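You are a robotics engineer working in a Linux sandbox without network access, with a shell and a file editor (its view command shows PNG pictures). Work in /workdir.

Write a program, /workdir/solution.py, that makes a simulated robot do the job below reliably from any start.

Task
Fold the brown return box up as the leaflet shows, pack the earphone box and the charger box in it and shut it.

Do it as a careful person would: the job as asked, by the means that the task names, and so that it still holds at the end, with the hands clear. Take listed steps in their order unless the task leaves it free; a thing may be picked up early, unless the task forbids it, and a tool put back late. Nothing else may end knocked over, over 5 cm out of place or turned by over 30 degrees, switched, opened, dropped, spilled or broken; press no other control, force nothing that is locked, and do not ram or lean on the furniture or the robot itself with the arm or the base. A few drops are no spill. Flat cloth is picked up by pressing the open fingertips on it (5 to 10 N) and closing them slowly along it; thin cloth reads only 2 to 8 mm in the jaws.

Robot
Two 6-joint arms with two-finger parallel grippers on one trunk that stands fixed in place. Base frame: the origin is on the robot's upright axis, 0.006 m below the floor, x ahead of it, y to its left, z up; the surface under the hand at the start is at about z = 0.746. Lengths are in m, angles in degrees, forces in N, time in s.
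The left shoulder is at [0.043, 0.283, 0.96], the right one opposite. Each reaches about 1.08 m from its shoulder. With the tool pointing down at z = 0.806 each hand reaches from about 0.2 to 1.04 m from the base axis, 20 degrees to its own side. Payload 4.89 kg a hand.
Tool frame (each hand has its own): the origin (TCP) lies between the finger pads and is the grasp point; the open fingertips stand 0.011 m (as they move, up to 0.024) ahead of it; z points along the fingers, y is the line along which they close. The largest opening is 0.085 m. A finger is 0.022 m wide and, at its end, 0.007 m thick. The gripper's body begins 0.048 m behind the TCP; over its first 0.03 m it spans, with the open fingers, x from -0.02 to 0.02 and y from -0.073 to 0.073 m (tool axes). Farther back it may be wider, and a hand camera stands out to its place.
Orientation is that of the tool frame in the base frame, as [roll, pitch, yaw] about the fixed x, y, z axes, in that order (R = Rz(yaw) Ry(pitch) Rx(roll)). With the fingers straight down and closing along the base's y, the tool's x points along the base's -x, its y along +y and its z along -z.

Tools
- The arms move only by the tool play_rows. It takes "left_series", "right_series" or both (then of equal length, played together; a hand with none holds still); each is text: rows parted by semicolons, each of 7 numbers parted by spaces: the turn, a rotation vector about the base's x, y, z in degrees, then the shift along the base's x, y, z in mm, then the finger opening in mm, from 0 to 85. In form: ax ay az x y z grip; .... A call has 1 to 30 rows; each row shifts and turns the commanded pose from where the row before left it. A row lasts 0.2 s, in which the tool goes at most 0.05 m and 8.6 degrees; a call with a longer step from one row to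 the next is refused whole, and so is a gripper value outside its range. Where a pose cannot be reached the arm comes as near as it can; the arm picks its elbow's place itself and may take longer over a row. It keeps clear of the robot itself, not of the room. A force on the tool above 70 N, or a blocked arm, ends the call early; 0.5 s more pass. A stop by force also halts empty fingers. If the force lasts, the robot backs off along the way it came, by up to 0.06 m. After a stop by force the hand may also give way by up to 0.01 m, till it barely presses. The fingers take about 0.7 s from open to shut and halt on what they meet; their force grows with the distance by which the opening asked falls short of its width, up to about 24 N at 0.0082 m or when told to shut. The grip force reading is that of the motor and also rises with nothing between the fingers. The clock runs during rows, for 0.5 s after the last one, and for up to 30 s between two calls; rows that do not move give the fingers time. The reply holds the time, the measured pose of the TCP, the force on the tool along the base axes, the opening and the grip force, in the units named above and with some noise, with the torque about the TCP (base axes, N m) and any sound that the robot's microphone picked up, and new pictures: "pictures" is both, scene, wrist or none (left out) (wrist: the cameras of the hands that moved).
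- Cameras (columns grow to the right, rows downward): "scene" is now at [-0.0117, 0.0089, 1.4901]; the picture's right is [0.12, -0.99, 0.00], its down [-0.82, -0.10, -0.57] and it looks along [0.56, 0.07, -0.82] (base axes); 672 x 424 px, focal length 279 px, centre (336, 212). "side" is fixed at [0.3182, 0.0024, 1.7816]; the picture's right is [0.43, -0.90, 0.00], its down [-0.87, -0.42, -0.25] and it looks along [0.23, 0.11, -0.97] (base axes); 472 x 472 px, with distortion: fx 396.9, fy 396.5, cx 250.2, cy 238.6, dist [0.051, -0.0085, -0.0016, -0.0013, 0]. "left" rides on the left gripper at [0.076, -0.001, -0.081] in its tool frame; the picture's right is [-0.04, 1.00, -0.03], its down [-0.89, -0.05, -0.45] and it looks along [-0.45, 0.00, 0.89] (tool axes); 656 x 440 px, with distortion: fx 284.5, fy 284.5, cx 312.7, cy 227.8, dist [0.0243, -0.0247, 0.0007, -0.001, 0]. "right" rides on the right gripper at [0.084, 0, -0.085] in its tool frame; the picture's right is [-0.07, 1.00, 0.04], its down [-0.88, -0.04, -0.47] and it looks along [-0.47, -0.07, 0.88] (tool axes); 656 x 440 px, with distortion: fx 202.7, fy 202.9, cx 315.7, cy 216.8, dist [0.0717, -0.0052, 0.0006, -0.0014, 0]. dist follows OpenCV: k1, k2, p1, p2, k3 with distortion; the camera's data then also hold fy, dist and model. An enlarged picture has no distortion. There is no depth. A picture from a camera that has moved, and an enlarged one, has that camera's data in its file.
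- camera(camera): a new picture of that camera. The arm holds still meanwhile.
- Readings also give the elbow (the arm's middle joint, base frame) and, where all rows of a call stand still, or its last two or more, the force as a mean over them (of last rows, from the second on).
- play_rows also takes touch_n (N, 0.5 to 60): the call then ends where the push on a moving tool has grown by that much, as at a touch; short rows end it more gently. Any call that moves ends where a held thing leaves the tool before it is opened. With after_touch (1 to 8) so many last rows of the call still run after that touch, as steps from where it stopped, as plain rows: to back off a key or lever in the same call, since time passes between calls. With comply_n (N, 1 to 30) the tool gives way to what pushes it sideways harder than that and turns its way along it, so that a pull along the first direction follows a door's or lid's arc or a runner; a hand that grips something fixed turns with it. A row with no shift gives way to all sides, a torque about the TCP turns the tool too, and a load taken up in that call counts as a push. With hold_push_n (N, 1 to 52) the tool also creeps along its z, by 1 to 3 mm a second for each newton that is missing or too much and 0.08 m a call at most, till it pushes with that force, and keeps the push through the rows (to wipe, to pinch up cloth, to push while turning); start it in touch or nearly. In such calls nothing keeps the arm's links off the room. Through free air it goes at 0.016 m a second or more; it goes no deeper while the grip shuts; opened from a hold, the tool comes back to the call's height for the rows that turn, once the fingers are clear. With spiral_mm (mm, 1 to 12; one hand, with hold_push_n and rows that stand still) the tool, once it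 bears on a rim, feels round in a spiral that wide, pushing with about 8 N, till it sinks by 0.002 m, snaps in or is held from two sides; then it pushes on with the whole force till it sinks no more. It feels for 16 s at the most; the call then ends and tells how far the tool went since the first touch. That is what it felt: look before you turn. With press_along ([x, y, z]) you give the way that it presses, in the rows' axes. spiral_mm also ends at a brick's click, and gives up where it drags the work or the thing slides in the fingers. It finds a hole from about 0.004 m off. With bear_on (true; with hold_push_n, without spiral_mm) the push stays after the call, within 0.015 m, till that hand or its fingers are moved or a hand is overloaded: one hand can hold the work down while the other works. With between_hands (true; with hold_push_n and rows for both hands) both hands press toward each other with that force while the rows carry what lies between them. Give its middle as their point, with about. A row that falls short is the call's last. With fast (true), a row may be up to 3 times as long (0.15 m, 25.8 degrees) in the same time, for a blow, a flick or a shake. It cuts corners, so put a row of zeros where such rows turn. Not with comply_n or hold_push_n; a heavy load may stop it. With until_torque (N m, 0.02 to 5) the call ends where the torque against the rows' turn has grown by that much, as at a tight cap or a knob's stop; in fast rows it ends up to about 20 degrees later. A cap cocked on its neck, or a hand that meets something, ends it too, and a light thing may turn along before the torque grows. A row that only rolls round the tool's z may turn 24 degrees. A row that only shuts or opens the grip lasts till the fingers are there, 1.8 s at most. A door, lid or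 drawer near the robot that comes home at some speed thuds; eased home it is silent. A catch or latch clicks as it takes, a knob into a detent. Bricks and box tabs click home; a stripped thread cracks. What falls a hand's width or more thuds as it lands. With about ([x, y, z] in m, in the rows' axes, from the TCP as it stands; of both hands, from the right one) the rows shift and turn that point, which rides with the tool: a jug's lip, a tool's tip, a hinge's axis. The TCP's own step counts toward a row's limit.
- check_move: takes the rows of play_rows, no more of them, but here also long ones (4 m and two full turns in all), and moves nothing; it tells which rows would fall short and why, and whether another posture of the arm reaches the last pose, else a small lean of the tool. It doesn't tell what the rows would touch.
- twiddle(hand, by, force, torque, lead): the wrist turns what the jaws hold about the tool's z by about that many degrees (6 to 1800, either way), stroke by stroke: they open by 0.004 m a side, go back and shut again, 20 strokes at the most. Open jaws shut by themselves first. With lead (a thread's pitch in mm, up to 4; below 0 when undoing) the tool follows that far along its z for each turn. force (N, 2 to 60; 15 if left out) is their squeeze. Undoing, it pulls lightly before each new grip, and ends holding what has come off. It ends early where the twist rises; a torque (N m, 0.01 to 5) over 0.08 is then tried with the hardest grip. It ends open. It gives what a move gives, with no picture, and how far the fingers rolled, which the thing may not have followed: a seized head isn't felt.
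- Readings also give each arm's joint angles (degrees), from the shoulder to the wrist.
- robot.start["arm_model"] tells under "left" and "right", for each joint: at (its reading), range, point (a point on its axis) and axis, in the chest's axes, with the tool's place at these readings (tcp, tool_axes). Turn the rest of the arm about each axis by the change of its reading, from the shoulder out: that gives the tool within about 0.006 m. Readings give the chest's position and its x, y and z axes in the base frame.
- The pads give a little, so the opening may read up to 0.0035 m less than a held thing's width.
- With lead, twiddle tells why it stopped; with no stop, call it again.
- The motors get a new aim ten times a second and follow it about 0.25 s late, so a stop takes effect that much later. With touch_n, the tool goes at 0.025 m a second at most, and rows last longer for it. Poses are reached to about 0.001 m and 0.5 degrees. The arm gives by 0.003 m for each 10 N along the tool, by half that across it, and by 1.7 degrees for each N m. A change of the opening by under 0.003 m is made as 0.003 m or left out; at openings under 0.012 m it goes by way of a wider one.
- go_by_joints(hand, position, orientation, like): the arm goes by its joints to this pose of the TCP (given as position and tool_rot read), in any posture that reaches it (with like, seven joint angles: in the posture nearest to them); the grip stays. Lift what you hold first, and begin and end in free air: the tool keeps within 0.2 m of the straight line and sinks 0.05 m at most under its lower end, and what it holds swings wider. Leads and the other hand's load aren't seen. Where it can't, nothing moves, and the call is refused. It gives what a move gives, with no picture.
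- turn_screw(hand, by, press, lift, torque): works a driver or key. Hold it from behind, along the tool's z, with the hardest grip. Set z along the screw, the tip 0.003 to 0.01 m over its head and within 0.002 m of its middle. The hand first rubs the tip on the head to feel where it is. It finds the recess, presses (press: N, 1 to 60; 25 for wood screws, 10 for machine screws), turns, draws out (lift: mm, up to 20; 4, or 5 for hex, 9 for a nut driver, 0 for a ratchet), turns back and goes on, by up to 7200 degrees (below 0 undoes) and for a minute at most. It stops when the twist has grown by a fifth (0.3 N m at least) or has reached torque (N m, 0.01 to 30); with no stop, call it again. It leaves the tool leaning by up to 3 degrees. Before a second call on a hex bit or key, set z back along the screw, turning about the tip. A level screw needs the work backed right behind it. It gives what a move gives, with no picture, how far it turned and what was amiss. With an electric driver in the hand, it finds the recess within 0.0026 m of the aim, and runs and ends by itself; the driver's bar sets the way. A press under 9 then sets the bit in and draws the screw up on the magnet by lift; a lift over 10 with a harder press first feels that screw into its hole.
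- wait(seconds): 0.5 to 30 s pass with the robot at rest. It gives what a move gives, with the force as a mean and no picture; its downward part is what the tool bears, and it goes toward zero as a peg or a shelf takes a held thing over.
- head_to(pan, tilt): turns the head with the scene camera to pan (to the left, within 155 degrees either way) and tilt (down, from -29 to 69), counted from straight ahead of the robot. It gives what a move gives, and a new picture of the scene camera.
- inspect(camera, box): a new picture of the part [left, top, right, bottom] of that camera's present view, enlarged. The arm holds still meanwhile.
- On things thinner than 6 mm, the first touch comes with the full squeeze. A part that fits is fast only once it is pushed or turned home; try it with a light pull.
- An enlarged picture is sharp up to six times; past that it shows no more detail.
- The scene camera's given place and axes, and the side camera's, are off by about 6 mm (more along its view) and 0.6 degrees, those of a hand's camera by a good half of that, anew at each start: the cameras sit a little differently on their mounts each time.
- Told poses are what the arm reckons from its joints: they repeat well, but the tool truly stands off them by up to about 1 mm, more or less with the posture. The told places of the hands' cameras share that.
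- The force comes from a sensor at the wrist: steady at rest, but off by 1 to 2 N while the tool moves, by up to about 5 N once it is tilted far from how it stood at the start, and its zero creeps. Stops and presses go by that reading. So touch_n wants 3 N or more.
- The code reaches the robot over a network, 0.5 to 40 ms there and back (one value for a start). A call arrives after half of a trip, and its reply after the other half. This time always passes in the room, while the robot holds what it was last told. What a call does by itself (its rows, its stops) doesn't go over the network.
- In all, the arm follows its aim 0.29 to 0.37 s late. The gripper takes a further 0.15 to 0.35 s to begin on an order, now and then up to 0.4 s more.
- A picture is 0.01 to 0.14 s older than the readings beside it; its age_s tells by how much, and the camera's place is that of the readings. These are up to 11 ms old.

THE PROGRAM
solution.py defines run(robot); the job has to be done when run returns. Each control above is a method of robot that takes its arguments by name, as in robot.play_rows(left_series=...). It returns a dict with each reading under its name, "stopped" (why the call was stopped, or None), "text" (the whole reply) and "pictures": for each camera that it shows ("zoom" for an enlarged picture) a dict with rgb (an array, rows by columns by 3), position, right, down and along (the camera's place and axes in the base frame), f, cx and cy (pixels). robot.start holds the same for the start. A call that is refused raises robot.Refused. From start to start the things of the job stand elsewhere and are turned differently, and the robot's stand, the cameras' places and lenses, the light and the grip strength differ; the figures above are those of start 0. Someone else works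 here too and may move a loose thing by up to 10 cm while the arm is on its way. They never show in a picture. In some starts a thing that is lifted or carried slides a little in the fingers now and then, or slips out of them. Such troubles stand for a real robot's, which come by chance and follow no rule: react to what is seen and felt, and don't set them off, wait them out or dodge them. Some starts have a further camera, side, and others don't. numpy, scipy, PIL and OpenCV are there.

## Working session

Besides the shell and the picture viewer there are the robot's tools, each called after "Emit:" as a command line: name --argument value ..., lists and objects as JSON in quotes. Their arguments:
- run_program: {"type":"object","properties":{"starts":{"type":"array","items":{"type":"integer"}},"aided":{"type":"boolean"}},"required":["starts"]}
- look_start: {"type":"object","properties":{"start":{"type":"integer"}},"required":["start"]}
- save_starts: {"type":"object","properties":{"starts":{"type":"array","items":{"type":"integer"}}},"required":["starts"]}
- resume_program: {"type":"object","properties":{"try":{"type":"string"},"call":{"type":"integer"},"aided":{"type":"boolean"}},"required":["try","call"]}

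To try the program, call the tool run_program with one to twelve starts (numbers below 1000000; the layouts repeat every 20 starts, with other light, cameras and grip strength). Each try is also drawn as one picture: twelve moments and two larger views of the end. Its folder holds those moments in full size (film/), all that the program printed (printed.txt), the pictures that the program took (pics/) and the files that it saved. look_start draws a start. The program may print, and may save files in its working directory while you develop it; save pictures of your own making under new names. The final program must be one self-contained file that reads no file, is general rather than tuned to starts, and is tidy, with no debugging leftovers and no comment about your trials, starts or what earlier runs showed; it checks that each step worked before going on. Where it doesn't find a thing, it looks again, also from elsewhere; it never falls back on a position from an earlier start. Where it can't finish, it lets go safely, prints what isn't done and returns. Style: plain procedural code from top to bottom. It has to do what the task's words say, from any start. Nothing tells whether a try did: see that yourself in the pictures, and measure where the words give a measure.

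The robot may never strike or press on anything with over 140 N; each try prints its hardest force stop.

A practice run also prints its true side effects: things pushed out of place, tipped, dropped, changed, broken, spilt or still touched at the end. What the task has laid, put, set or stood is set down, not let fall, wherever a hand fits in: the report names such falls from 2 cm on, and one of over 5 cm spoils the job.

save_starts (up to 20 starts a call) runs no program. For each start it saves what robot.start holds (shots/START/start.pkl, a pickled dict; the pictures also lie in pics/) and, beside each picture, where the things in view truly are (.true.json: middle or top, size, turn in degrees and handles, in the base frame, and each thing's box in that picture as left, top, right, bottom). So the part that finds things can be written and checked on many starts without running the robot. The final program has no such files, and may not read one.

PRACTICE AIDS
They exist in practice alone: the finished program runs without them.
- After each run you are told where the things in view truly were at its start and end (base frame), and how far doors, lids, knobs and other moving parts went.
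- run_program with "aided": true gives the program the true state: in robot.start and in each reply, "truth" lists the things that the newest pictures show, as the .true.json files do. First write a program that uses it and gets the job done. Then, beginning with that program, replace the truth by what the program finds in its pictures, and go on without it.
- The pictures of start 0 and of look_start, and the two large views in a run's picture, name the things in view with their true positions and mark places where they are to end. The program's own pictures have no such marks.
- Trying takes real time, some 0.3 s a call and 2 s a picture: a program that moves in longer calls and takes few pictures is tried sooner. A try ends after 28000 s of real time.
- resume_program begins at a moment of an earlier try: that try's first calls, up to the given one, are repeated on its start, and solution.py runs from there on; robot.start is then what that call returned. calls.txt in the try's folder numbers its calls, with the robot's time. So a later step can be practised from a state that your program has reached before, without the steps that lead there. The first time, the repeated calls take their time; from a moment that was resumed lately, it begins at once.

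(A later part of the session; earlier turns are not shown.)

```bash
cd /workdir && cat dev/see.py dev/find.py; cat dev/sum.sh dev/lg.sh dev/res.py dev/mk.sh
```

```text
# ---------------------------------------------------------------- fitting shapes to pictures

def span(name, state=box):
    """How far a free panel reaches from its crease."""
    return state["H"] + state[name + " over H"]


def carton(state):
    """The corners of every panel of the return box, for a pose, size and set of crease angles."""
    W, D, H, L = state["W"], state["D"], state["H"], state["D"] - 10
    ear, inner, wing, flap = (span(name, state) for name in ("ear", "inner wall", "wing", "flap"))
    frames = {None: (to_base(UP * CARD / 2, state), turn(UP, state["yaw"]))}
    solids = []

    def panel(name, parent, crease, heading, outline):
        origin, axes = frames[parent]
        origin, axes = origin + axes[:, :2] @ crease, axes @ turn(UP, heading) @ turn((0, -1, 0), state.get(name, 0))
        frames[name] = origin, axes
        solids.append(origin + np.array([(*corner, z) for z in (-CARD / 2, CARD / 2) for corner in outline]) @ axes.T)

    def strip(length, half, taper=0):
        return [(0, half), (length, half - taper), (length, taper - half), (0, -half)]

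    panel("base", None, (D / 2, 0), 180, strip(D, W / 2))
    panel("front wall", "base", (D, 0), 0, strip(H, W / 2 + 1.3))
    panel("wall top", "front wall", (H, 0), 0, strip(6.5, W / 2 - 2.6))
    panel("inner wall", "wall top", (6.5, 0), 0, strip(inner, W / 2 - 2.6, 3))
    panel("back wall", None, (D / 2, 0), 0, strip(H, W / 2 + 1.3))
    panel("lid", "back wall", (H, 0), 0, strip(L, W / 2 - 4.4))
    panel("flap", "lid", (L, 0), 0, strip(flap, W / 2 - 9.8, 11.8))
    for hand, s in SIDE.items():
        panel(hand + " tab", "inner wall", (inner, -s * 0.27 * W), 0, strip(2.6, 17, 1.5))
        panel(hand + " side", "base", (D / 2, -s * W / 2), -s * 90, strip(H, D / 2 - 3.3))
        for end, e in (("front", s), ("back", -s)):
            outline = [(0, 3), (ear, 3), (ear, H - 12.7), (ear - 21, H - 2.2), (0, H - 2.2)]
            panel(f"{hand} {end} ear", hand + " side", (0, e * (D / 2 - 3.3)), e * 90, np.multiply(outline, (1, -e)))
        outline = [(0, 6), (0.14 * wing, 7), (0.4 * wing, 0.1 * L), (0.7 * wing, 0.22 * L), (wing, 0.405 * L),
                   (wing, L - 25.4), (0, L - 7.3)]
        panel(hand + " wing", "lid", (0, s * (W / 2 - 4.4)), s * 90, np.multiply(outline, (1, -s)))
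    return solids


def label(state, left=-0.5, low=-0.5, right=0.5, high=0.5):
    """A rectangle on the top face of a small box, given in shares of its width and length."""
    corners = np.array([(left, low, 1), (right, low, 1), (right, high, 1), (left, high, 1)])
    return [to_base(corners * (state["width"], state["length"], state["height"]), state)]


def block(state):
    top = label(state)[0]
    return [np.vstack([top, top - UP * state["height"]])]


def brownness(colour):
    return colour @ (10, -7, -3) / (colour.sum(-1) + 0.3)


def greenness(colour):
    return colour @ (-1, 0.5, 0.5)


def brightness(colour):
    return colour.mean(-1)


def project(view, points, error=None):
    """Pixels of base-frame points; error is how far the camera truly sits off its told place and axes."""
    error = mount[view["camera"]] if error is None else error
    axes = np.array([view["right"], view["down"], view["along"]])
    local = ((points - 1000 * np.array(view["position"])) @ axes.T - error[:3]) @ turn(error[3:], 1)
    x, y = np.moveaxis(local[..., :2] / np.maximum(local[..., 2:], 10), -1, 0)
    k1, k2, p1, p2, k3 = view.get("dist", np.zeros(5))
    r = np.minimum(x * x + y * y, 3)
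    gain = 1 + k1 * r + k2 * r ** 2 + k3 * r ** 3 + 2 * (p1 * y + p2 * x)
    x, y = gain * x + p2 * r, gain * y + p1 * r
    return np.stack([view["f"] * x + view["cx"], view.get("fy", view["f"]) * y + view["cy"]], -1)


def colours(view, pixels, blur=0.8):
    """White-balanced colours at the given pixels."""
    picture = cv2.GaussianBlur(np.float32(view["rgb"] / white[view["camera"]]), (0, 0), blur)
    return cv2.remap(picture, np.float32(pixels), None, cv2.INTER_LINEAR)


def paint(canvas, polygons, value=1):
    for corners in polygons:
        cv2.fillConvexPoly(canvas, cv2.convexHull(np.int32(corners * 16)), value, shift=4)
    return canvas


def search(view, state, drawing, tone, radius, yaws, cell):
    """The pose within a radius at which a drawing of the thing matches the picture best, and the score."""
    eye = 1000 * np.array(view["position"])
    level = state["z"] + state.get("height", CARD)
    shadow = lambda p: (eye + (p - eye) * (level - eye[2]) / (p[:, 2:] - eye[2]))[:, :2] - (state["x"], state["y"])
    half = int((np.linalg.norm(shadow(np.vstack(drawing(state)[0][0])), axis=1).max() + 8) / cell)
    steps = cell * np.arange(-half - radius // cell, half + radius // cell + 1)
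    ground = np.stack(np.meshgrid(state["x"] + steps, state["y"] + steps, level), -1)[:, :, 0]
    seen = np.float32(np.clip(tone(colours(view, project(view, ground))), 0, 1.8))
    window = (2 * half + 1,) * 2
    contrast = np.sqrt(cv2.blur(seen ** 2, window) - cv2.blur(seen, window) ** 2 + 0.001)[half:-half, half:-half]
    best = 0, state
    for yaw in state["yaw"] + np.array(yaws):
        template = np.zeros(window, np.float32)
        for solids, value in drawing(dict(state, yaw=yaw)):
            paint(template, [shadow(solid) / cell + half for solid in solids], value)
        template = cv2.blur(template, (3, 3))
        match = cv2.matchTemplate(seen, template / template.std() / template.size, cv2.TM_CCOEFF) / contrast
        _, score, _, (i, j) = cv2.minMaxLoc(match)
        if score > best[0]:
            best = score, dict(state, x=state["x"] + steps[i + half], y=state["y"] + steps[j + half], yaw=yaw)
    return best


def edges(view, solids, tone, reach):
    """Points on the model's outline, each with the nearby pixel at which the tone drops most steeply outward."""
    corners = np.vstack(solids)
    pixels = project(view, corners)
    unit, blend, normals, first = np.eye(len(corners)), [], [], 0
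    for solid in solids:
        ring = first + cv2.convexHull(np.float32(pixels[first:first + len(solid)]), returnPoints=False)[:, 0]
        for i, j in zip(ring, np.roll(ring, -1)):
            length = np.linalg.norm(pixels[j] - pixels[i])
            for share in np.arange(2.5, min(length, 900) - 1.5, 4) / max(length, 1):
                blend.append(unit[i] * (1 - share) + unit[j] * share)
                normals.append((pixels[j] - pixels[i])[::-1] * (1, -1) / length)
        first += len(solid)
    blend, normals = np.array(blend), np.array(normals)
    spots = project(view, blend @ corners)
    along = lambda offsets: np.float32(spots[:, None] + normals[:, None] * np.reshape(offsets, (1, -1, 1)))
    covered = paint(np.zeros(view["rgb"].shape[:2], np.uint8), [project(view, solid) for solid in solids])
    outer = ~cv2.remap(covered, along((2, 5)), None, cv2.INTER_NEAREST, borderValue=1).any(1)
    offsets = np.arange(-reach - 1.5, reach + 1.6, 0.25)
    profile = tone(colours(view, along(offsets)))
    offsets, drop = offsets[6:-6], profile[:, :-12] - profile[:, 12:]
    found = offsets[np.argmax(drop * (1 - 0.3 * (offsets / reach) ** 2), 1)]
    keep = outer & (drop.max(1) > (0.25 if tone is brownness else 0.05)) & (abs(found) < reach)
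    return blend[keep], normals[keep], (spots + normals * found[:, None])[keep], np.sum(keep & (abs(found) < 2)) / max(outer.sum(), 1)


def refine(views, state, model, tone, spreads, reaches=(10, 5, 4), calibrate=False):
    """Fit the named values of a state, and if asked the cameras' mounts, to the outline seen in the pictures.

    Returns the share of the outline that lies on a seen edge in the worst picture, and the fitted state."""
    cameras = sorted({view["camera"] for view in views}) if calibrate else []
    scale = np.concatenate([list(spreads.values())] + [MOUNT_SPREAD * (1 if c == "scene" else 0.6) for c in cameras])

    def unpack(x):
        values = x * scale
        return {**state, **{key: state[key] + v for key, v in zip(spreads, values)}}, dict(zip(cameras, values[len(spreads):].reshape(-1, 6)))

    def misfit(x):
        fitted, errors = unpack(x)
        corners = np.vstack(model(fitted))
        off = np.concatenate([np.sum((project(view, blend @ corners, errors.get(view["camera"])) - seen) * normals, 1)
                              for view, (blend, normals, seen, _) in zip(views, matches)]) * 4 / reach
        return np.append(np.sign(off) * np.sqrt(np.log1p(off ** 2)), x)

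    x = np.zeros(len(scale))
    mount.update(unpack(x)[1])
    for reach in reaches:
        matches = [edges(view, model(unpack(x)[0]), tone, reach) for view in views]
        x = least_squares(misfit, x, max_nfev=15).x
        mount.update(unpack(x)[1])
    return min(match[3] for match in matches), unpack(x)[0]


# ---------------------------------------------------------------- finding things

def look(robot, camera):
    return dict(note(robot.camera(camera=camera))["pictures"][camera], camera=camera)


def close_up(robot, points, margin):
    """An enlarged scene picture that shows the points with a margin round them."""
    around = np.vstack([points + (a * margin, b * margin, 0) for a in (-1, 1) for b in (-1, 1)])
    size = np.array(now["scene"]["rgb"].shape[1::-1])
    pixels = project(dict(now["scene"], camera="scene"), around)
    first = np.clip(pixels.min(0), 0, size - 40)
    last = np.clip(pixels.max(0), first + 40, size)
    reply = note(robot.inspect(camera="scene", box=[int(x) for x in (*first, *last)]))
    return dict(reply["pictures"]["zoom"], camera="scene")


def from_above(robot, hand, place, yaw):
    """A picture by a hand's camera, with the open hand high over a place."""
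    stand_back(robot, [OTHER[hand]])
    goal = lambda angle: (np.append(place[:2], box["z"] + 275), turn(UP, angle) @ FINGERS_DOWN, 85)
    halfway = (yaw + Rotation.from_matrix(measured(hand)[1] @ FINGERS_DOWN).as_rotvec(degrees=True)[2]) / 2
    play(robot, {hand: over(hand, goal(halfway), 220) + [goal(yaw)] * 3}, step=45, swing=8.5)
    return look(robot, hand)


def viewpoints(robot, state, corners):
    """Pictures in which to seek a thing, ever farther afield, each with the middle and radius of the search."""
    yield close_up(robot, corners, 35), state, 25
    yield close_up(robot, corners, 120), state, 120
    stand_back(robot)
    middle = dict(state, x=560, y=0)
    yield close_up(robot, to_base([(0, 0, 0)], middle), 450), middle, 520
    for hand in HANDS:
        near = dict(state, x=np.clip(state["x"], 380, 700), y=np.clip(state["y"] * SIDE[hand], -100, 500) * SIDE[hand])
        for spot in (near, dict(middle, y=300 * SIDE[hand])):
            yield from_above(robot, hand, to_base((0, 0, 0), spot), OUTWARD[hand]), spot, 300


def fit_carton(view, state, radius):
    """The return box's pose and crease angles as a picture shows them, and how well they fit."""
    yaws = range(-9, 10, 3) if radius < 100 else range(-48, 49, 3)
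    score, state = search(view, state, lambda s: [(carton(s), 1)], brownness, radius, yaws, 3)
    if score < 0.55:
        return 0, state
    bent = {name: 4 for name in state if name.endswith(("base", "side", "ear", "wall", "lid", "wing", "flap")) and state[name]}
    support, state = refine([view], state, carton, brownness, dict(bent, x=10, y=10, yaw=3))
    print('%.2f/%.2f' % (score, support), end=' ')  #DBG
    return score * support, state


def locate(robot, shapes=({},)):
    """Find where the return box stands, and which of some sets of crease angles it has. Returns the picture."""
    corners = np.vstack([solid for shape in shapes for solid in carton({**box, **shape})])
    for view, state, radius in viewpoints(robot, dict(box), corners):
        print('  loc', radius, end=' ')  #DBG
        fit, state = max((fit_carton(view, {**state, **shape}, radius) for shape in shapes), key=lambda pair: pair[0])
        if fit > 0.6:
            print('mv', to_box(to_base((0, 0, 0), state))[:2], '%.1f' % (state['yaw'] - box['yaw']), end=' ')  #DBG
            box.update(state)
            now["hands then"] = {hand: measured(hand)[0] for hand in HANDS}
            check_box(view)  #DBG
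            return view
    raise Trouble("the return box is not to be seen")


def review(robot, shapes=({},)):
    """Take both hands away, so that the tray stands flat, and look at the box."""
    stand_back(robot)
    box.update({"base": 0, "back wall": box["base"] + box["back wall"]})
    return locate(robot, shapes)


def read_shape(view, shapes):
    """Note the one of the sets of crease angles that explains the card in a picture best."""
    colour = colours(view, np.dstack(np.meshgrid(*map(np.arange, view["rgb"].shape[1::-1]))))
    card = np.where(brownness(colour) > 0.5, 1.0, -1.0 * (brightness(colour) > 0.3))

    def score(shape):
        covered = paint(np.zeros(card.shape), [project(view, solid) for solid in carton({**box, **shape})])
        return np.sum(card * covered) - 3 * sum(abs(shape[name] - box.get(name, 0)) for name in shape)

    box.update(max(shapes, key=score))
    print('  shape', {k: box[k] for k in shapes[0]}, np.int32(np.array([score(s) for s in shapes]) - score({k: box[k] for k in shapes[0]}))[:12])  #DBG


def read_crease(view, name, angles=range(0, 101, 10)):
    read_shape(view, [{name: angle} for angle in (box.get(name, 0), *angles)])
    return box[name]


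def earphone_drawing(state):
    buds = [label(state, x - w, low, x + w, high)[0] for x in (-0.18, 0.18)
            for w, low, high in ((0.08, 0.01, 0.15), (0.03, -0.22, 0))]
    return [(block(state), -0.25), (label(state), 0.25), (label(state, -0.4, 0.31, 0.4, 0.38), -0.15), (buds, -0.55)]


def charger_drawing(state):
    return [(block(state), 0.5), (label(state), 1), (label(state, -0.2, -0.22, 0.2, 0.1), 0)]


def find_item(robot, name):
    """Find a small box by the print on its top, and measure it in a close picture."""
    drawing, tone = (earphone_drawing, brightness) if name == "earphone box" else (charger_drawing, greenness)
    for view, state, radius in viewpoints(robot, items[name], block(items[name])[0]):
        score, state = search(view, state, drawing, tone, radius, range(-180, 180, 10), 2)
        if radius > 100 and view["camera"] == "scene":
            view = close_up(robot, block(state)[0], 35)
        score, state = search(view, state, drawing, tone, 10, range(-180, 180, 4), 1.5)
        print('  find', name, radius, round(score, 2), end=' ')  #DBG
        if score > 0.55:
            support, state = refine([view], state, label, tone, dict(x=5, y=5, yaw=5, width=5, length=6), (10, 6, 4))
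            print('support %.2f' % support, end=' ')  #DBG
            if support > 0.6:
                items[name] = state
                check_item(name)  #DBG
                return state
    raise Trouble(f"the {name} is not to be seen")


def crease_line(views, axis, near):
    """Where, along u or v, the dark line of a crease of the flat blank lies."""
    offsets = near + np.arange(-14, 14, 0.1)
    across, along = np.meshgrid(offsets, np.arange(-20, 21))
    points = to_base(np.dstack([*((along, across) if axis else (across, along)), np.full(along.shape, CARD)]))
    light = np.mean([brightness(colours(view, project(view, points))) for view in views], (0, 1))
    return offsets[80:-80][np.argmin((gaussian_filter1d(light, 25) - gaussian_filter1d(light, 60))[80:-80])]


def survey(robot):
    """Find and measure the flat blank, and use it to learn how the cameras truly sit."""
    spreads = {"x": 30, "y": 30, "yaw": 10, "W": 20, "D": 20, "H": 8, "ear over H": 5}
    reaches = (30, 20, 10, 5, 4)

    def measure():
        stand_back(robot)
        for pan in (0, 30, -30):
            note(robot.head_to(pan=pan, tilt=56))
            score, state = search(dict(now["scene"], camera="scene"), box, lambda s: [(carton(s), 1)],
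                                  brownness, 400, range(-180, 180, 5), 4)
            view = close_up(robot, np.vstack(carton(state)), 40)
            support, state = refine([view], state, carton, brownness, spreads, reaches)
            if score > 0.7 and support > 0.7:
                box.update(state, yaw=(state["yaw"] + 180) % 360 - 180)
                return view
        raise Trouble("the flat return box is not to be seen")

    measure()
    if not touch_down(robot, "left", pose((40, 0, -20)), 60):
        raise Trouble("the table is not to be felt")
    box["z"] += tip("left")[2] - CARD
    measure()
    before = np.vstack(carton(box))
    views = [from_above(robot, hand, to_base((u, 0, 0)), box["yaw"] + side * OUTWARD[hand])
             for hand in HANDS for u, side in ((60, -1), (150, 1), (-30, 1))]
    views.append(measure())
    if np.abs(np.vstack(carton(box)) - before).max() > 3:
        raise Trouble("the blank has moved while it was measured")
    support, state = refine(views, box, carton, brownness, spreads, reaches, calibrate=True)
    if support < 0.6:
        raise Trouble("the pictures of the blank disagree")
    box.update(state)
    W, D, H = box["W"], box["D"], box["H"]
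    front, back, lid = (crease_line(views, 0, u) for u in (-D / 2, D / 2, D / 2 + H))
    right, left = (crease_line(views, 1, v) for v in (-W / 2, W / 2))
    x, y, z = to_base(((front + back) / 2, (right + left) / 2, 0))
    box.update(x=x, y=y, W=left - right, D=back - front, H=(H + lid - back) / 2)
    box.update(refine(views, box, carton, brownness, {name: 3 for name in box if name.endswith("over H")})[1])
    for item in items.values():
        item["z"] = z
    print('survey %.2f' % support, r1(box), *mount.values()); check_box(views[-1])  #DBG


# ---------------------------------------------------------------- making room

def room_map(view, cell=4):
    """A function that tells how far base-frame points lie from the table's edge or anything on the table."""
    disc = lambda size: cv2.getStructuringElement(cv2.MORPH_ELLIPSE, (size // cell | 1,) * 2)
    corner = np.array([100, -600])
    pixels = project(view, np.dstack([*np.mgrid[100:1100:cell, -600:600:cell], np.full((1000 // cell, 1200 // cell), box["z"])]))
    colour = colours(view, pixels, 1.2)
    light = brightness(colour)
    bare = (light > 0.5) & (cv2.erode(light, disc(12)) > 0.91 * cv2.dilate(light, disc(12))) & (brownness(colour) < 0.5)
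    mat = (colour[..., 1] > 1.1 * np.maximum(colour[..., 0], colour[..., 2])) & (light > 0.25)
    own = paint(np.zeros(view["rgb"].shape[:2], np.uint8), [project(view, solid) for solid in carton(box)])
    own = cv2.remap(own, np.float32(pixels), None, cv2.INTER_NEAREST)
    own |= cv2.dilate(own, disc(60)) & (brownness(colour) > 0.5)
    paint(own, [(solid[:, :2] - corner)[:, ::-1] / cell for solid in carton(box)])  # the shade under raised panels
    own = (cv2.dilate(own, disc(28)) > 0) & (light > 0.4) | (cv2.dilate(own, disc(12)) > 0)
    free = bare | own | (cv2.dilate(np.uint8(mat), disc(28)) > 0)
    room = cell * (distance_transform_edt(free) - distance_transform_edt(~free))
    DEBUG['free'] = free, colour  #DBG
    return lambda points: map_coordinates(room, np.moveaxis(points[..., :2] - corner, -1, 0) / cell, order=1)


def gap_to_items(points):
    return np.min([(abs(to_box(points, item)[..., :2]) - (item["width"] / 2, item["length"] / 2)).max(-1)
                   for item in items.values() if not item["packed"]], axis=0, initial=100)


def best_place(view):
    """The pose nearby at which the box faces the robot, within easy reach and with room for the fingers."""
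    W, D, H = box["W"], box["D"], box["H"]
    room = room_map(view)
    rim = np.vstack([to_box(np.vstack([solid, (solid + np.roll(solid, 1, 0)) / 2])) for solid in carton(box)])
    rim = np.unique(np.round(rim / 12) * (12, 12, 0), axis=0)
    fingers = [(u, s * (W / 2 + H + beyond), 0) for s in (-1, 1) for u, beyond in ((0, 20), (1.1 * D + H - 6, 10))]
    fingers += [(rim[:, 0].max() + 20, -40, 0), (rim[:, 0].min() - 20, 20, 0)]
    points = np.vstack([rim, fingers])
    wanted = np.append(np.full(len(rim), 18), np.full(len(fingers), 32))
    on_table = points[:, 0] > -D / 2 - H

    def cost(state):
        places = to_base(points, state)
        gaps = np.minimum(np.where(on_table, room(places), np.inf), gap_to_items(places))
        front = to_base((-D / 2, 0, 0), state)
        awkward = max(0, 385 - front[0]) / 5, max(0, front[0] - 430) / 20, front[1] / 30, state["yaw"] / 3
        return np.sum(np.maximum(wanted - gaps, 0) ** 2) + np.sum(np.square(awkward)) + 25 * (room(places)[-1] < 5)

    places = [dict(box, x=x, y=y, yaw=yaw) for x in range(400, 561, 10) for y in range(-150, 151, 10) for yaw in range(-16, 17, 4)]
    best = min(places, key=lambda s: cost(s) + ((s["x"] - box["x"]) ** 2 + (s["y"] - box["y"]) ** 2) / 1500)
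    print('room: cost %.0f at' % cost(box), *[round(box[k]) for k in ('x', 'y', 'yaw')], '-> %.0f at' % cost(best), *[best[k] for k in ('x', 'y', 'yaw')])  #DBG
    return best if cost(best) < cost(box) - 15 else None


def make_room(robot):
    """Take the box by a standing side and slide it to where it can be folded freely."""
    review(robot)
    for _ in range(2):
        for name in items:
            if not items[name]["packed"]:
                find_item(robot, name)
        hand = max(HANDS, key=lambda h: box.get(h + " side", 0))
        goal = box.get(hand + " side", 0) > 70 and best_place(close_up(robot, np.array([(580, 0, box["z"])]), 370))
        if not goal:
            return
        jaws = lambda grip: pose((-5, SIDE[hand] * (box["W"] / 2 + 0.5), 18), grip=grip)
        play(robot, {hand: over(hand, jaws(40), 100) + [jaws(0)] * 6})
        box.update(goal)
        play(robot, {hand: [jaws(0)]}, step=8, swing=2, loaded=True, carrying=True)
        show('slid', [hand])  #DBG
        play(robot, {hand: [aim[hand][:2] + (36,)] * 5})
        review(robot)
# usage: sum.sh NNN  -> compact summary of each try
cd /workdir; for d in runs/$1_*; do echo "== $d: $(grep -c SAVED $d/log.txt) steps, $(grep -c '^slid' $d/log.txt) slides, $(grep -o 'lock [0-9]' $d/log.txt | wc -l) lock tries, $(grep SAVED $d/log.txt | tail -1)"; grep -n -E "TROUBLE|Stopped|passed its|out of reach|blocked|thud|  side" $d/log.txt | sed -E 's/.*(TROUBLE|STOPPED|TEXT)/\1/; s/=> T.*\| est//' | cut -c1-150 | head -${2:-12}; done
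# usage: lg.sh NNN_startS [from-pattern] [to-pattern]
cd /workdir; sed -n "/${2:-.}/,/${3:-ZZZZ}/p" runs/$1*/log.txt | sed -E 's/ w 0.0//g; s/\[ +/[/g; s/ +\]/]/g; s/  +/ /g; s/locate/loc/; s/support/s/; s/moved/mv/; s/ box / /g; s/\. / /g; s/\.\]/]/g' | cut -c1-${W:-170}
# usage: res.py RUN_startS step [last]   -> t.py that resumes after that step
import sys,pickle,re,numpy as np,os
if len(sys.argv)<2: open('/workdir/dev/t.py','w').write(''); os.system('sh /workdir/dev/mk.sh'); sys.exit()
out='\n\nSTATES = []\n'
last=int(os.environ.get('LAST',99))
for spec in sys.argv[1:]:
    run,step=spec.split(':'); d='/workdir/runs/'+run
    S=pickle.load(open(f'{d}/step{step}.pkl','rb')); S.pop('TR')
    def plain(x): return {k:plain(v) for k,v in x.items()} if isinstance(x,dict) else np.round(np.asarray(x,float),3).tolist()
    t=re.findall(r'SAVED step%s t=([\d.]+)'%step,open(d+'/log.txt').read())[-1]
    calls=[l.split() for l in open(d+'/calls.txt')]; n=[c[0] for c in calls if float(c[1])<=float(t)+.05][-1]
    print(run,'call',n); out+=f'STATES.append(({t}, {int(step)+1}, {plain(S)}))\n'
out+=f'''def begin(robot):
    t = robot.wait(seconds=0.5)['t']
    _, first, S = min(STATES, key=lambda s: abs(s[0] + .6 - t))
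    DEBUG.update(first=first, last={last}); restore(robot, S)
'''
open('/workdir/dev/t.py','w').write(out); os.system('sh /workdir/dev/mk.sh')
cd /workdir/dev; cat head.py motion.py see.py find.py $(ls fold.py lid.py pack.py 2>/dev/null) begin.py dbg.py t.py > ../solution.py; python3 -m py_compile ../solution.py && date
```

Emit:
run_program --starts '[1,3,10,11,13,19]' --aided true

```text
start 1: the program ran to its end; ended at 872 s after 377 calls; force stops 0; side effects: none; picture: runs/043_start1/film.png
truly, at the start (base frame, m): brown return box middle [0.53, 0.007, 0.747], turned -106.0 degrees; earphone box middle [0.427, 0.237, 0.755], turned 152.0 degrees; brown return box inside top [0.531, 0.007, 0.748], turned -106.0 degrees; charger box middle [0.506, -0.242, 0.755], turned 137.0 degrees; brown return box left front ear middle [0.466, 0.15, 0.747], turned to -0.0 degrees (shut 90.0, open 0.0); brown return box left side middle [0.563, 0.123, 0.747], turned to -0.0 degrees (shut 90.0, open 0.0); brown return box left back ear middle [0.658, 0.095, 0.747], turned to 0.0 degrees (shut 90.0, open 0.0); brown return box front wall middle [0.433, 0.035, 0.747], turned to -0.0 degrees (shut 90.0, open 0.0); brown return box wall top middle [0.403, 0.044, 0.747], turned to -0.0 degrees (shut 90.0, open 0.0); brown return box inner wall middle [0.374, 0.052, 0.747], turned to -0.0 degrees (shut 90.0, open 0.0); brown return box right back ear middle [0.591, -0.135, 0.747], turned to 0.0 degrees (shut 90.0, open 0.0); brown return box right side middle [0.496, -0.108, 0.747], turned to -0.0 degrees (shut 90.0, open 0.0); brown return box back wall middle [0.626, -0.021, 0.747], turned to -0.0 degrees (shut 90.0, open 0.0); brown return box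 right front ear middle [0.4, -0.08, 0.747], turned to -0.0 degrees (shut 90.0, open 0.0); brown return box right lid wing middle [0.691, -0.153, 0.747], turned to 0.0 degrees (shut 90.0, open 0.0); brown return box left lid wing middle [0.751, 0.057, 0.747], turned to 0.0 degrees (shut 90.0, open 0.0)
truly, at the end (base frame, m): brown return box middle [0.506, 0.0, 0.747], turned -96.0 degrees; green lead middle [0.371, 0.491, 0.748]; green plug middle [0.523, 0.5, 0.75], turned -90.0 degrees; green plug middle [0.455, 0.556, 0.75], turned -77.0 degrees; black plug middle [0.497, 0.645, 0.75], turned -73.0 degrees; black lead middle [0.351, 0.668, 0.748]; brown return box right side middle [0.497, -0.092, 0.775], turned to 89.9 degrees (shut 90.0, open 0.0); brown return box right lid wing middle [0.502, -0.083, 0.781], turned to 102.4 degrees (shut 90.0, open 0.0); brown return box left side middle [0.515, 0.092, 0.775], turned to 89.9 degrees (shut 90.0, open 0.0); brown return box left lid wing middle [0.519, 0.085, 0.781], turned to 95.8 degrees (shut 90.0, open 0.0); brown return box right front ear middle [0.431, -0.054, 0.775], turned to 89.6 degrees (shut 90.0, open 0.0); brown return box right back ear middle [0.569, -0.069, 0.775], turned to 89.5 degrees (shut 90.0, open 0.0)
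truly, parts that move: brown return box left front ear turns from 90 (shut) to 0 (open) degrees: -0 at the start, -76.8 to 156.6 on the way, 89.6 at the end; brown return box left side turns from 90 (shut) to 0 (open) degrees: -0 at the start, -0 to 160.4 on the way, 89.9 at the end; brown return box left back ear turns from 90 (shut) to 0 (open) degrees: 0 at the start, -76.5 to 161 on the way, 89.5 at the end; brown return box front wall turns from 90 (shut) to 0 (open) degrees: -0 at the start, -0.1 to 90.5 on the way, 89.5 at the end; brown return box wall top turns from 90 (shut) to 0 (open) degrees: -0 at the start, -0.3 to 97.1 on the way, 93.9 at the end; brown return box inner wall turns from 90 (shut) to 0 (open) degrees: -0 at the start, -0 to 108.6 on the way, 85.3 at the end; brown return box right back ear turns from 90 (shut) to 0 (open) degrees: 0 at the start, -76.9 to 166.2 on the way, 89.5 at the end; brown return box right side turns from 90 (shut) to 0 (open) degrees: -0 at the start, -0 to 160.5 on the way, 89.9 at the end

start 3: the program ran to its end; ended at 829 s after 357 calls; force stops 0; side effects: none; picture: runs/043_start3/film.png
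truly, at the start (base frame, m): brown return box middle [0.443, -0.049, 0.746], turned -118.0 degrees; earphone box middle [0.479, 0.231, 0.753], turned 74.0 degrees; brown return box inside top [0.445, -0.05, 0.748], turned -118.0 degrees; charger box middle [0.388, -0.266, 0.754], turned 51.0 degrees; leaflet middle [0.869, 0.286, 0.878], turned -94.0 degrees; brown return box right lid wing middle [0.577, -0.245, 0.746], turned to 0.0 degrees (shut 90.0, open 0.0); brown return box right back ear middle [0.478, -0.205, 0.746], turned to 0.0 degrees (shut 90.0, open 0.0); brown return box lid middle [0.626, -0.147, 0.746], turned to 0.0 degrees (shut 90.0, open 0.0); brown return box left side middle [0.501, 0.058, 0.746], turned to -0.0 degrees (shut 90.0, open 0.0); brown return box lid flap middle [0.711, -0.192, 0.746], turned to 0.0 degrees (shut 90.0, open 0.0); brown return box left back ear middle [0.592, 0.009, 0.746], turned to 0.0 degrees (shut 90.0, open 0.0); brown return box back wall middle [0.537, -0.099, 0.746], turned to -0.0 degrees (shut 90.0, open 0.0); brown return box left front ear middle [0.407, 0.108, 0.746], turned to -0.0 degrees (shut 90.0, open 0.0); brown return box right side middle [0.386, -0.156, 0.746], turned to -0.0 degrees (shut 90.0, open 0.0); teal t-shirt middle [0.596, -0.601, 0.785], its own corners (two of the hem, then the upper outer ends) [[0.585, -0.567, 0.75], [0.57, -0.59, 0.75], [0.611, -0.675, 0.75], [0.532, -0.499, 0.75]], the middle of its top edge [0.627, -0.548, 0.752], 19% lying open; brown return box left lid wing middle [0.681, -0.051, 0.746], turned to 0.0 degrees (shut 90.0, open 0.0)
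truly, at the end (base frame, m): green plug middle [0.51, 0.534, 0.75], turned -113.0 degrees; green lead middle [0.405, 0.6, 0.747]; green plug middle [0.544, 0.591, 0.75], turned -106.0 degrees; teal t-shirt middle [0.596, -0.601, 0.785], its own corners (two of the hem, then the upper outer ends) [[0.585, -0.567, 0.75], [0.57, -0.59, 0.75], [0.611, -0.675, 0.75], [0.532, -0.499, 0.75]], the middle of its top edge [0.627, -0.548, 0.752], 19% lying open; brown return box right side middle [0.463, -0.122, 0.774], turned to 90.0 degrees (shut 90.0, open 0.0); brown return box right lid wing middle [0.468, -0.113, 0.78], turned to 102.4 degrees (shut 90.0, open 0.0); returns basket middle [0.591, -0.595, 0.767], turned -92.0 degrees; brown return box right front ear middle [0.389, -0.089, 0.774], turned to 89.6 degrees (shut 90.0, open 0.0); black plug middle [0.524, 0.685, 0.749], turned -92.0 degrees; brown return box left side middle [0.467, 0.064, 0.774], turned to 90.0 degrees (shut 90.0, open 0.0); brown return box left lid wing middle [0.471, 0.058, 0.78], turned to 95.8 degrees (shut 90.0, open 0.0); black lead middle [0.401, 0.729, 0.747]; brown return box wall top middle [0.39, -0.028, 0.802], turned to 93.9 degrees (shut 90.0, open 0.0); brown return box lid middle [0.472, -0.029, 0.801], turned to 93.2 degrees (shut 90.0, open 0.0); brown return box lid flap middle [0.398, -0.028, 0.776], turned to 86.6 degrees (shut 90.0, open 0.0); brown return box inner wall middle [0.394, -0.028, 0.774], turned to 85.3 degrees (shut 90.0, open 0.0)
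truly, parts that move: brown return box right lid wing turns from 90 (shut) to 0 (open) degrees: 0 at the start, 0 to 172 on the way, 102.4 at the end; brown return box right back ear turns from 90 (shut) to 0 (open) degrees: 0 at the start, -76.9 to 167.4 on the way, 89.5 at the end; brown return box lid turns from 90 (shut) to 0 (open) degrees: 0 at the start, -0.7 to 93.2 on the way, 93.2 at the end; brown return box left side turns from 90 (shut) to 0 (open) degrees: -0 at the start, -0 to 160 on the way, 90 at the end; brown return box lid flap turns from 90 (shut) to 0 (open) degrees: 0 at the start, 0 to 111.4 on the way, 86.6 at the end; brown return box left back ear turns from 90 (shut) to 0 (open) degrees: 0 at the start, -75.4 to 163.5 on the way, 89.5 at the end; brown return box back wall turns from 90 (shut) to 0 (open) degrees: -0 at the start, -0.2 to 90.4 on the way, 87.8 at the end; brown return box left front ear turns from 90 (shut) to 0 (open) degrees: -0 at the start, -75.7 to 156.5 on the way, 89.6 at the end

start 10: the program ran to its end; ended at 851 s after 354 calls; force stops 0; side effects: none; picture: runs/043_start10/film.png
truly, at the start (base frame, m): brown return box middle [0.516, -0.032, 0.735], turned -73.0 degrees; earphone box middle [0.599, 0.225, 0.743], turned -140.0 degrees; brown return box inside top [0.518, -0.031, 0.737], turned -73.0 degrees; charger box middle [0.493, -0.287, 0.743], turned -42.0 degrees; brown return box left lid wing middle [0.683, 0.121, 0.735], turned to 0.0 degrees (shut 90.0, open 0.0); brown return box left back ear middle [0.583, 0.102, 0.735], turned to 0.0 degrees (shut 90.0, open 0.0); green plug middle [0.603, 0.492, 0.739], turned -62.0 degrees; brown return box lid middle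 [0.709, 0.026, 0.735], turned to 0.0 degrees (shut 90.0, open 0.0); brown return box left side middle [0.485, 0.073, 0.735], turned to -0.0 degrees (shut 90.0, open 0.0); green lead middle [0.487, 0.494, 0.736]; brown return box lid flap middle [0.798, 0.054, 0.735], turned to 0.0 degrees (shut 90.0, open 0.0); leaflet middle [0.973, 0.166, 0.867], turned -91.0 degrees; brown return box back wall middle [0.615, -0.002, 0.735], turned to -0.0 degrees (shut 90.0, open 0.0); brown return box right side middle [0.548, -0.136, 0.735], turned to -0.0 degrees (shut 90.0, open 0.0); green plug middle [0.61, 0.576, 0.739], turned -59.0 degrees; brown return box right front ear middle [0.45, -0.166, 0.735], turned to -0.0 degrees (shut 90.0, open 0.0)
truly, at the end (base frame, m): brown return box middle [0.527, -0.068, 0.735], turned -90.0 degrees; green lead middle [0.487, 0.494, 0.736]; green plug middle [0.603, 0.492, 0.739], turned -62.0 degrees; brown return box right side middle [0.528, -0.151, 0.761], turned to 89.7 degrees (shut 90.0, open 0.0); brown return box right lid wing middle [0.532, -0.142, 0.768], turned to 102.3 degrees (shut 90.0, open 0.0); green plug middle [0.61, 0.576, 0.739], turned -59.0 degrees; brown return box wall top middle [0.453, -0.068, 0.787], turned to 93.8 degrees (shut 90.0, open 0.0); black lead middle [0.512, 0.679, 0.736]; brown return box lid flap middle [0.462, -0.068, 0.765], turned to 87.1 degrees (shut 90.0, open 0.0); brown return box front wall middle [0.45, -0.068, 0.761], turned to 89.5 degrees (shut 90.0, open 0.0); brown return box inner wall middle [0.457, -0.068, 0.761], turned to 85.4 degrees (shut 90.0, open 0.0); teal t-shirt middle [0.634, -0.656, 0.774], its own corners (two of the hem, then the upper outer ends) [[0.625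, -0.62, 0.74], [0.609, -0.642, 0.74], [0.644, -0.73, 0.739], [0.576, -0.55, 0.739]], the middle of its top edge [0.667, -0.605, 0.741], 19% lying open; brown return box lid middle [0.535, -0.068, 0.787], turned to 92.5 degrees (shut 90.0, open 0.0); returns basket middle [0.629, -0.65, 0.758], turned -96.0 degrees
truly, parts that move: brown return box left lid wing turns from 90 (shut) to 0 (open) degrees: 0 at the start, 0 to 172 on the way, 95.7 at the end; brown return box left back ear turns from 90 (shut) to 0 (open) degrees: 0 at the start, -75.1 to 160.3 on the way, 89.5 at the end; brown return box lid turns from 90 (shut) to 0 (open) degrees: 0 at the start, -0.5 to 92.5 on the way, 92.5 at the end; brown return box left side turns from 90 (shut) to 0 (open) degrees: -0 at the start, -0 to 159.7 on the way, 89.9 at the end; brown return box lid flap turns from 90 (shut) to 0 (open) degrees: 0 at the start, 0 to 111.6 on the way, 87.1 at the end; brown return box back wall turns from 90 (shut) to 0 (open) degrees: -0 at the start, -0.1 to 90.5 on the way, 87.6 at the end; brown return box right side turns from 90 (shut) to 0 (open) degrees: -0 at the start, -0 to 159.9 on the way, 89.7 at the end; brown return box right front ear turns from 90 (shut) to 0 (open) degrees: -0 at the start, -75.6 to 157.5 on the way, 89.6 at the end

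start 11: the program ran to its end; ended at 593 s after 266 calls; force stops 1, the hardest at 71 N; side effects: none; picture: runs/043_start11/film.png
truly, at the start (base frame, m): brown return box middle [0.531, -0.046, 0.74], turned -117.0 degrees; earphone box middle [0.518, 0.257, 0.747], turned 129.0 degrees; brown return box inside top [0.533, -0.047, 0.741], turned -117.0 degrees; charger box middle [0.464, -0.262, 0.747], turned -83.0 degrees; brown return box right lid wing middle [0.661, -0.225, 0.74], turned to 0.0 degrees (shut 90.0, open 0.0); brown return box lid flap middle [0.784, -0.176, 0.74], turned to 0.0 degrees (shut 90.0, open 0.0); leaflet middle [0.924, 0.22, 0.871], turned -100.0 degrees; brown return box lid middle [0.704, -0.135, 0.74], turned to 0.0 degrees (shut 90.0, open 0.0); brown return box right back ear middle [0.568, -0.19, 0.74], turned to 0.0 degrees (shut 90.0, open 0.0); brown return box back wall middle [0.62, -0.092, 0.74], turned to -0.0 degrees (shut 90.0, open 0.0); brown return box left side middle [0.582, 0.053, 0.74], turned to -0.0 degrees (shut 90.0, open 0.0); brown return box left front ear middle [0.494, 0.097, 0.74], turned to -0.0 degrees (shut 90.0, open 0.0); brown return box left back ear middle [0.67, 0.008, 0.74], turned to 0.0 degrees (shut 90.0, open 0.0); brown return box left lid wing middle [0.752, -0.047, 0.74], turned to 0.0 degrees (shut 90.0, open 0.0); green plug middle [0.559, 0.517, 0.743], turned -134.0 degrees; brown return box right side middle [0.48, -0.145, 0.74], turned to -0.0 degrees (shut 90.0, open 0.0)
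truly, at the end (base frame, m): brown return box middle [0.548, -0.034, 0.777], turned -94.0 degrees; earphone box middle [0.518, 0.257, 0.747], turned 129.0 degrees; brown return box inside top [0.55, -0.034, 0.779], turned -94.0 degrees; charger box middle [0.464, -0.262, 0.747], turned -83.0 degrees; green lead middle [0.435, 0.57, 0.741]; green plug middle [0.559, 0.517, 0.743], turned -134.0 degrees; brown return box right front ear middle [0.448, -0.142, 0.765], turned to -33.7 degrees (shut 90.0, open 0.0); brown return box right side middle [0.54, -0.143, 0.786], turned to 20.1 degrees (shut 90.0, open 0.0); green plug middle [0.55, 0.631, 0.743], turned -86.0 degrees; teal t-shirt middle [0.615, -0.65, 0.778], its own corners (two of the hem, then the upper outer ends) [[0.605, -0.615, 0.744], [0.59, -0.637, 0.744], [0.628, -0.724, 0.744], [0.555, -0.546, 0.744]], the middle of its top edge [0.647, -0.597, 0.746], 19% lying open; brown return box right back ear middle [0.638, -0.149, 0.796], turned to 4.5 degrees (shut 90.0, open 0.0); returns basket middle [0.61, -0.644, 0.762], turned -94.0 degrees; brown return box wall top middle [0.475, -0.029, 0.826], turned to 82.1 degrees (shut 90.0, open 0.0); brown return box left side middle [0.552, 0.051, 0.804], turned to 88.6 degrees (shut 90.0, open 0.0); brown return box front wall middle [0.474, -0.029, 0.799], turned to 89.5 degrees (shut 90.0, open 0.0); brown return box inner wall middle [0.481, -0.029, 0.8], turned to 97.0 degrees (shut 90.0, open 0.0)
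truly, parts that move: brown return box right lid wing turns from 90 (shut) to 0 (open) degrees: 0 at the start, 0 to 0.4 on the way, 0.1 at the end; brown return box lid flap turns from 90 (shut) to 0 (open) degrees: 0 at the start, 0 to 0.5 on the way, 0.5 at the end; brown return box lid turns from 90 (shut) to 0 (open) degrees: 0 at the start, 0 to 147.5 on the way, 71.2 at the end; brown return box right back ear turns from 90 (shut) to 0 (open) degrees: 0 at the start, -75.8 to 21.9 on the way, 4.5 at the end; brown return box back wall turns from 90 (shut) to 0 (open) degrees: -0 at the start, -97 to 0.2 on the way, -57.9 at the end; brown return box left side turns from 90 (shut) to 0 (open) degrees: -0 at the start, -0 to 160.2 on the way, 88.6 at the end; brown return box left front ear turns from 90 (shut) to 0 (open) degrees: -0 at the start, -76.5 to 156.2 on the way, 89.9 at the end; brown return box left back ear turns from 90 (shut) to 0 (open) degrees: 0 at the start, -76 to 172 on the way, 103.6 at the end

start 13: the program ran to its end; ended at 901 s after 401 calls; force stops 0; side effects: none; picture: runs/043_start13/film.png
truly, at the start (base frame, m): brown return box middle [0.506, -0.038, 0.736], turned -58.0 degrees; earphone box middle [0.486, 0.266, 0.743], turned -81.0 degrees; brown return box inside top [0.507, -0.037, 0.737], turned -58.0 degrees; charger box middle [0.474, -0.281, 0.742], turned 30.0 degrees; brown return box left lid wing middle [0.607, 0.144, 0.736], turned to 0.0 degrees (shut 90.0, open 0.0); brown return box right side middle [0.565, -0.131, 0.736], turned to 0.0 degrees (shut 90.0, open 0.0); brown return box lid flap middle [0.727, 0.102, 0.736], turned to 0.0 degrees (shut 90.0, open 0.0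); brown return box right front ear middle [0.485, -0.181, 0.736], turned to -0.0 degrees (shut 90.0, open 0.0); brown return box lid middle [0.657, 0.058, 0.736], turned to -0.0 degrees (shut 90.0, open 0.0); brown return box left back ear middle [0.525, 0.105, 0.736], turned to 0.0 degrees (shut 90.0, open 0.0); brown return box right back ear middle [0.642, -0.082, 0.736], turned to 0.0 degrees (shut 90.0, open 0.0); leaflet middle [0.921, 0.146, 0.867], turned -96.0 degrees; teal t-shirt middle [0.614, -0.618, 0.774], its own corners (two of the hem, then the upper outer ends) [[0.604, -0.583, 0.74], [0.589, -0.605, 0.74], [0.627, -0.692, 0.739], [0.554, -0.514, 0.739]], the middle of its top edge [0.647, -0.566, 0.741], 19% lying open; brown return box back wall middle [0.584, 0.011, 0.736], turned to -0.0 degrees (shut 90.0, open 0.0); returns basket middle [0.61, -0.612, 0.758], turned -94.0 degrees; brown return box right lid wing middle [0.713, -0.025, 0.736], turned to 0.0 degrees (shut 90.0, open 0.0)
truly, at the end (base frame, m): brown return box middle [0.46, -0.021, 0.736], turned -92.0 degrees; brown return box inside top [0.462, -0.021, 0.737], turned -92.0 degrees; green lead middle [0.475, 0.586, 0.737]; green plug middle [0.576, 0.531, 0.739], turned -94.0 degrees; green plug middle [0.603, 0.543, 0.739], turned -125.0 degrees; teal t-shirt middle [0.614, -0.618, 0.774], its own corners (two of the hem, then the upper outer ends) [[0.604, -0.583, 0.74], [0.589, -0.605, 0.74], [0.627, -0.692, 0.739], [0.554, -0.514, 0.739]], the middle of its top edge [0.647, -0.566, 0.741], 19% lying open; brown return box right side middle [0.458, -0.107, 0.76], turned to 89.9 degrees (shut 90.0, open 0.0); brown return box right lid wing middle [0.462, -0.099, 0.766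], turned to 101.7 degrees (shut 90.0, open 0.0); returns basket middle [0.61, -0.612, 0.758], turned -94.0 degrees; brown return box right front ear middle [0.394, -0.076, 0.76], turned to 89.6 degrees (shut 90.0, open 0.0); brown return box left side middle [0.463, 0.066, 0.76], turned to 89.9 degrees (shut 90.0, open 0.0); brown return box left lid wing middle [0.467, 0.059, 0.766], turned to 95.5 degrees (shut 90.0, open 0.0); brown return box wall top middle [0.395, -0.019, 0.783], turned to 93.9 degrees (shut 90.0, open 0.0); brown return box lid middle [0.467, -0.021, 0.783], turned to 92.7 degrees (shut 90.0, open 0.0)
truly, parts that move: brown return box left lid wing turns from 90 (shut) to 0 (open) degrees: 0 at the start, 0 to 172 on the way, 95.5 at the end; brown return box right side turns from 90 (shut) to 0 (open) degrees: 0 at the start, 0 to 159.6 on the way, 89.9 at the end; brown return box lid flap turns from 90 (shut) to 0 (open) degrees: 0 at the start, 0 to 112.9 on the way, 86.9 at the end; brown return box right front ear turns from 90 (shut) to 0 (open) degrees: -0 at the start, -75.3 to 159.7 on the way, 89.6 at the end; brown return box lid turns from 90 (shut) to 0 (open) degrees: -0 at the start, -0.1 to 92.7 on the way, 92.7 at the end; brown return box left back ear turns from 90 (shut) to 0 (open) degrees: 0 at the start, -76.3 to 160.4 on the way, 89.4 at the end; brown return box right back ear turns from 90 (shut) to 0 (open) degrees: 0 at the start, -75.3 to 163.8 on the way, 89.4 at the end; brown return box back wall turns from 90 (shut) to 0 (open) degrees: -0 at the start, -0.2 to 90.5 on the way, 87.4 at the end

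start 19: the program ran to its end; ended at 851 s after 370 calls; force stops 0; side effects: none; picture: runs/043_start19/film.png
truly, at the start (base frame, m): brown return box middle [0.48, -0.02, 0.739], turned -102.0 degrees; earphone box middle [0.492, 0.275, 0.747], turned 111.0 degrees; brown return box inside top [0.482, -0.021, 0.74], turned -102.0 degrees; charger box middle [0.413, -0.307, 0.746], turned -137.0 degrees; leaflet middle [0.912, 0.141, 0.87], turned -82.0 degrees; brown return box left back ear middle [0.605, 0.064, 0.739], turned to 0.0 degrees (shut 90.0, open 0.0); brown return box left lid wing middle [0.704, 0.032, 0.739], turned to 0.0 degrees (shut 90.0, open 0.0); brown return box left side middle [0.503, 0.086, 0.739], turned to -0.0 degrees (shut 90.0, open 0.0); brown return box right lid wing middle [0.663, -0.158, 0.739], turned to 0.0 degrees (shut 90.0, open 0.0); brown return box right back ear middle [0.56, -0.148, 0.739], turned to 0.0 degrees (shut 90.0, open 0.0); green plug middle [0.519, 0.512, 0.742], turned -92.0 degrees; brown return box right side middle [0.458, -0.126, 0.739], turned to -0.0 degrees (shut 90.0, open 0.0); brown return box left front ear middle [0.402, 0.107, 0.739], turned to -0.0 degrees (shut 90.0, open 0.0); brown return box back wall middle [0.583, -0.042, 0.739], turned to -0.0 degrees (shut 90.0, open 0.0); brown return box lid middle [0.68, -0.063, 0.739], turned to 0.0 degrees (shut 90.0, open 0.0); teal t-shirt middle [0.642, -0.653, 0.777], its own corners (two of the hem, then the upper outer ends) [[0.631, -0.619, 0.743], [0.617, -0.642, 0.743], [0.658, -0.727, 0.743], [0.578, -0.552, 0.742]], the middle of its top edge [0.673, -0.6, 0.745], 19% lying open
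truly, at the end (base frame, m): brown return box middle [0.486, -0.038, 0.739], turned -90.0 degrees; green lead middle [0.402, 0.546, 0.74]; green plug middle [0.519, 0.512, 0.742], turned -92.0 degrees; brown return box right side middle [0.487, -0.12, 0.765], turned to 90.0 degrees (shut 90.0, open 0.0); brown return box right lid wing middle [0.49, -0.111, 0.772], turned to 102.3 degrees (shut 90.0, open 0.0); brown return box right front ear middle [0.411, -0.093, 0.765], turned to 89.6 degrees (shut 90.0, open 0.0); black lead middle [0.44, 0.685, 0.74]; black plug middle [0.572, 0.66, 0.742], turned -75.0 degrees; teal t-shirt middle [0.642, -0.653, 0.777], its own corners (two of the hem, then the upper outer ends) [[0.631, -0.619, 0.743], [0.617, -0.642, 0.743], [0.658, -0.727, 0.743], [0.578, -0.552, 0.742]], the middle of its top edge [0.673, -0.6, 0.745], 19% lying open; brown return box wall top middle [0.411, -0.039, 0.791], turned to 94.0 degrees (shut 90.0, open 0.0); brown return box lid middle [0.493, -0.038, 0.792], turned to 92.0 degrees (shut 90.0, open 0.0); returns basket middle [0.637, -0.648, 0.761], turned -92.0 degrees; brown return box lid flap middle [0.419, -0.039, 0.77], turned to 87.6 degrees (shut 90.0, open 0.0); brown return box front wall middle [0.408, -0.039, 0.765], turned to 89.5 degrees (shut 90.0, open 0.0); brown return box inner wall middle [0.415, -0.039, 0.765], turned to 85.2 degrees (shut 90.0, open 0.0); brown return box left side middle [0.486, 0.043, 0.765], turned to 90.0 degrees (shut 90.0, open 0.0)
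truly, parts that move: brown return box left back ear turns from 90 (shut) to 0 (open) degrees: 0 at the start, -76.4 to 162.7 on the way, 89.5 at the end; brown return box left lid wing turns from 90 (shut) to 0 (open) degrees: 0 at the start, 0 to 172 on the way, 95.7 at the end; brown return box left side turns from 90 (shut) to 0 (open) degrees: -0 at the start, -0 to 160.3 on the way, 90 at the end; brown return box right lid wing turns from 90 (shut) to 0 (open) degrees: 0 at the start, 0 to 172 on the way, 102.3 at the end; brown return box right back ear turns from 90 (shut) to 0 (open) degrees: 0 at the start, -76.9 to 171.8 on the way, 89.5 at the end; brown return box right side turns from 90 (shut) to 0 (open) degrees: -0 at the start, -0 to 160.4 on the way, 90 at the end; brown return box left front ear turns from 90 (shut) to 0 (open) degrees: -0 at the start, -76.5 to 157.4 on the way, 89.6 at the end; brown return box back wall turns from 90 (shut) to 0 (open) degrees: -0 at the start, -0.2 to 90.5 on the way, 87.6 at the end
```

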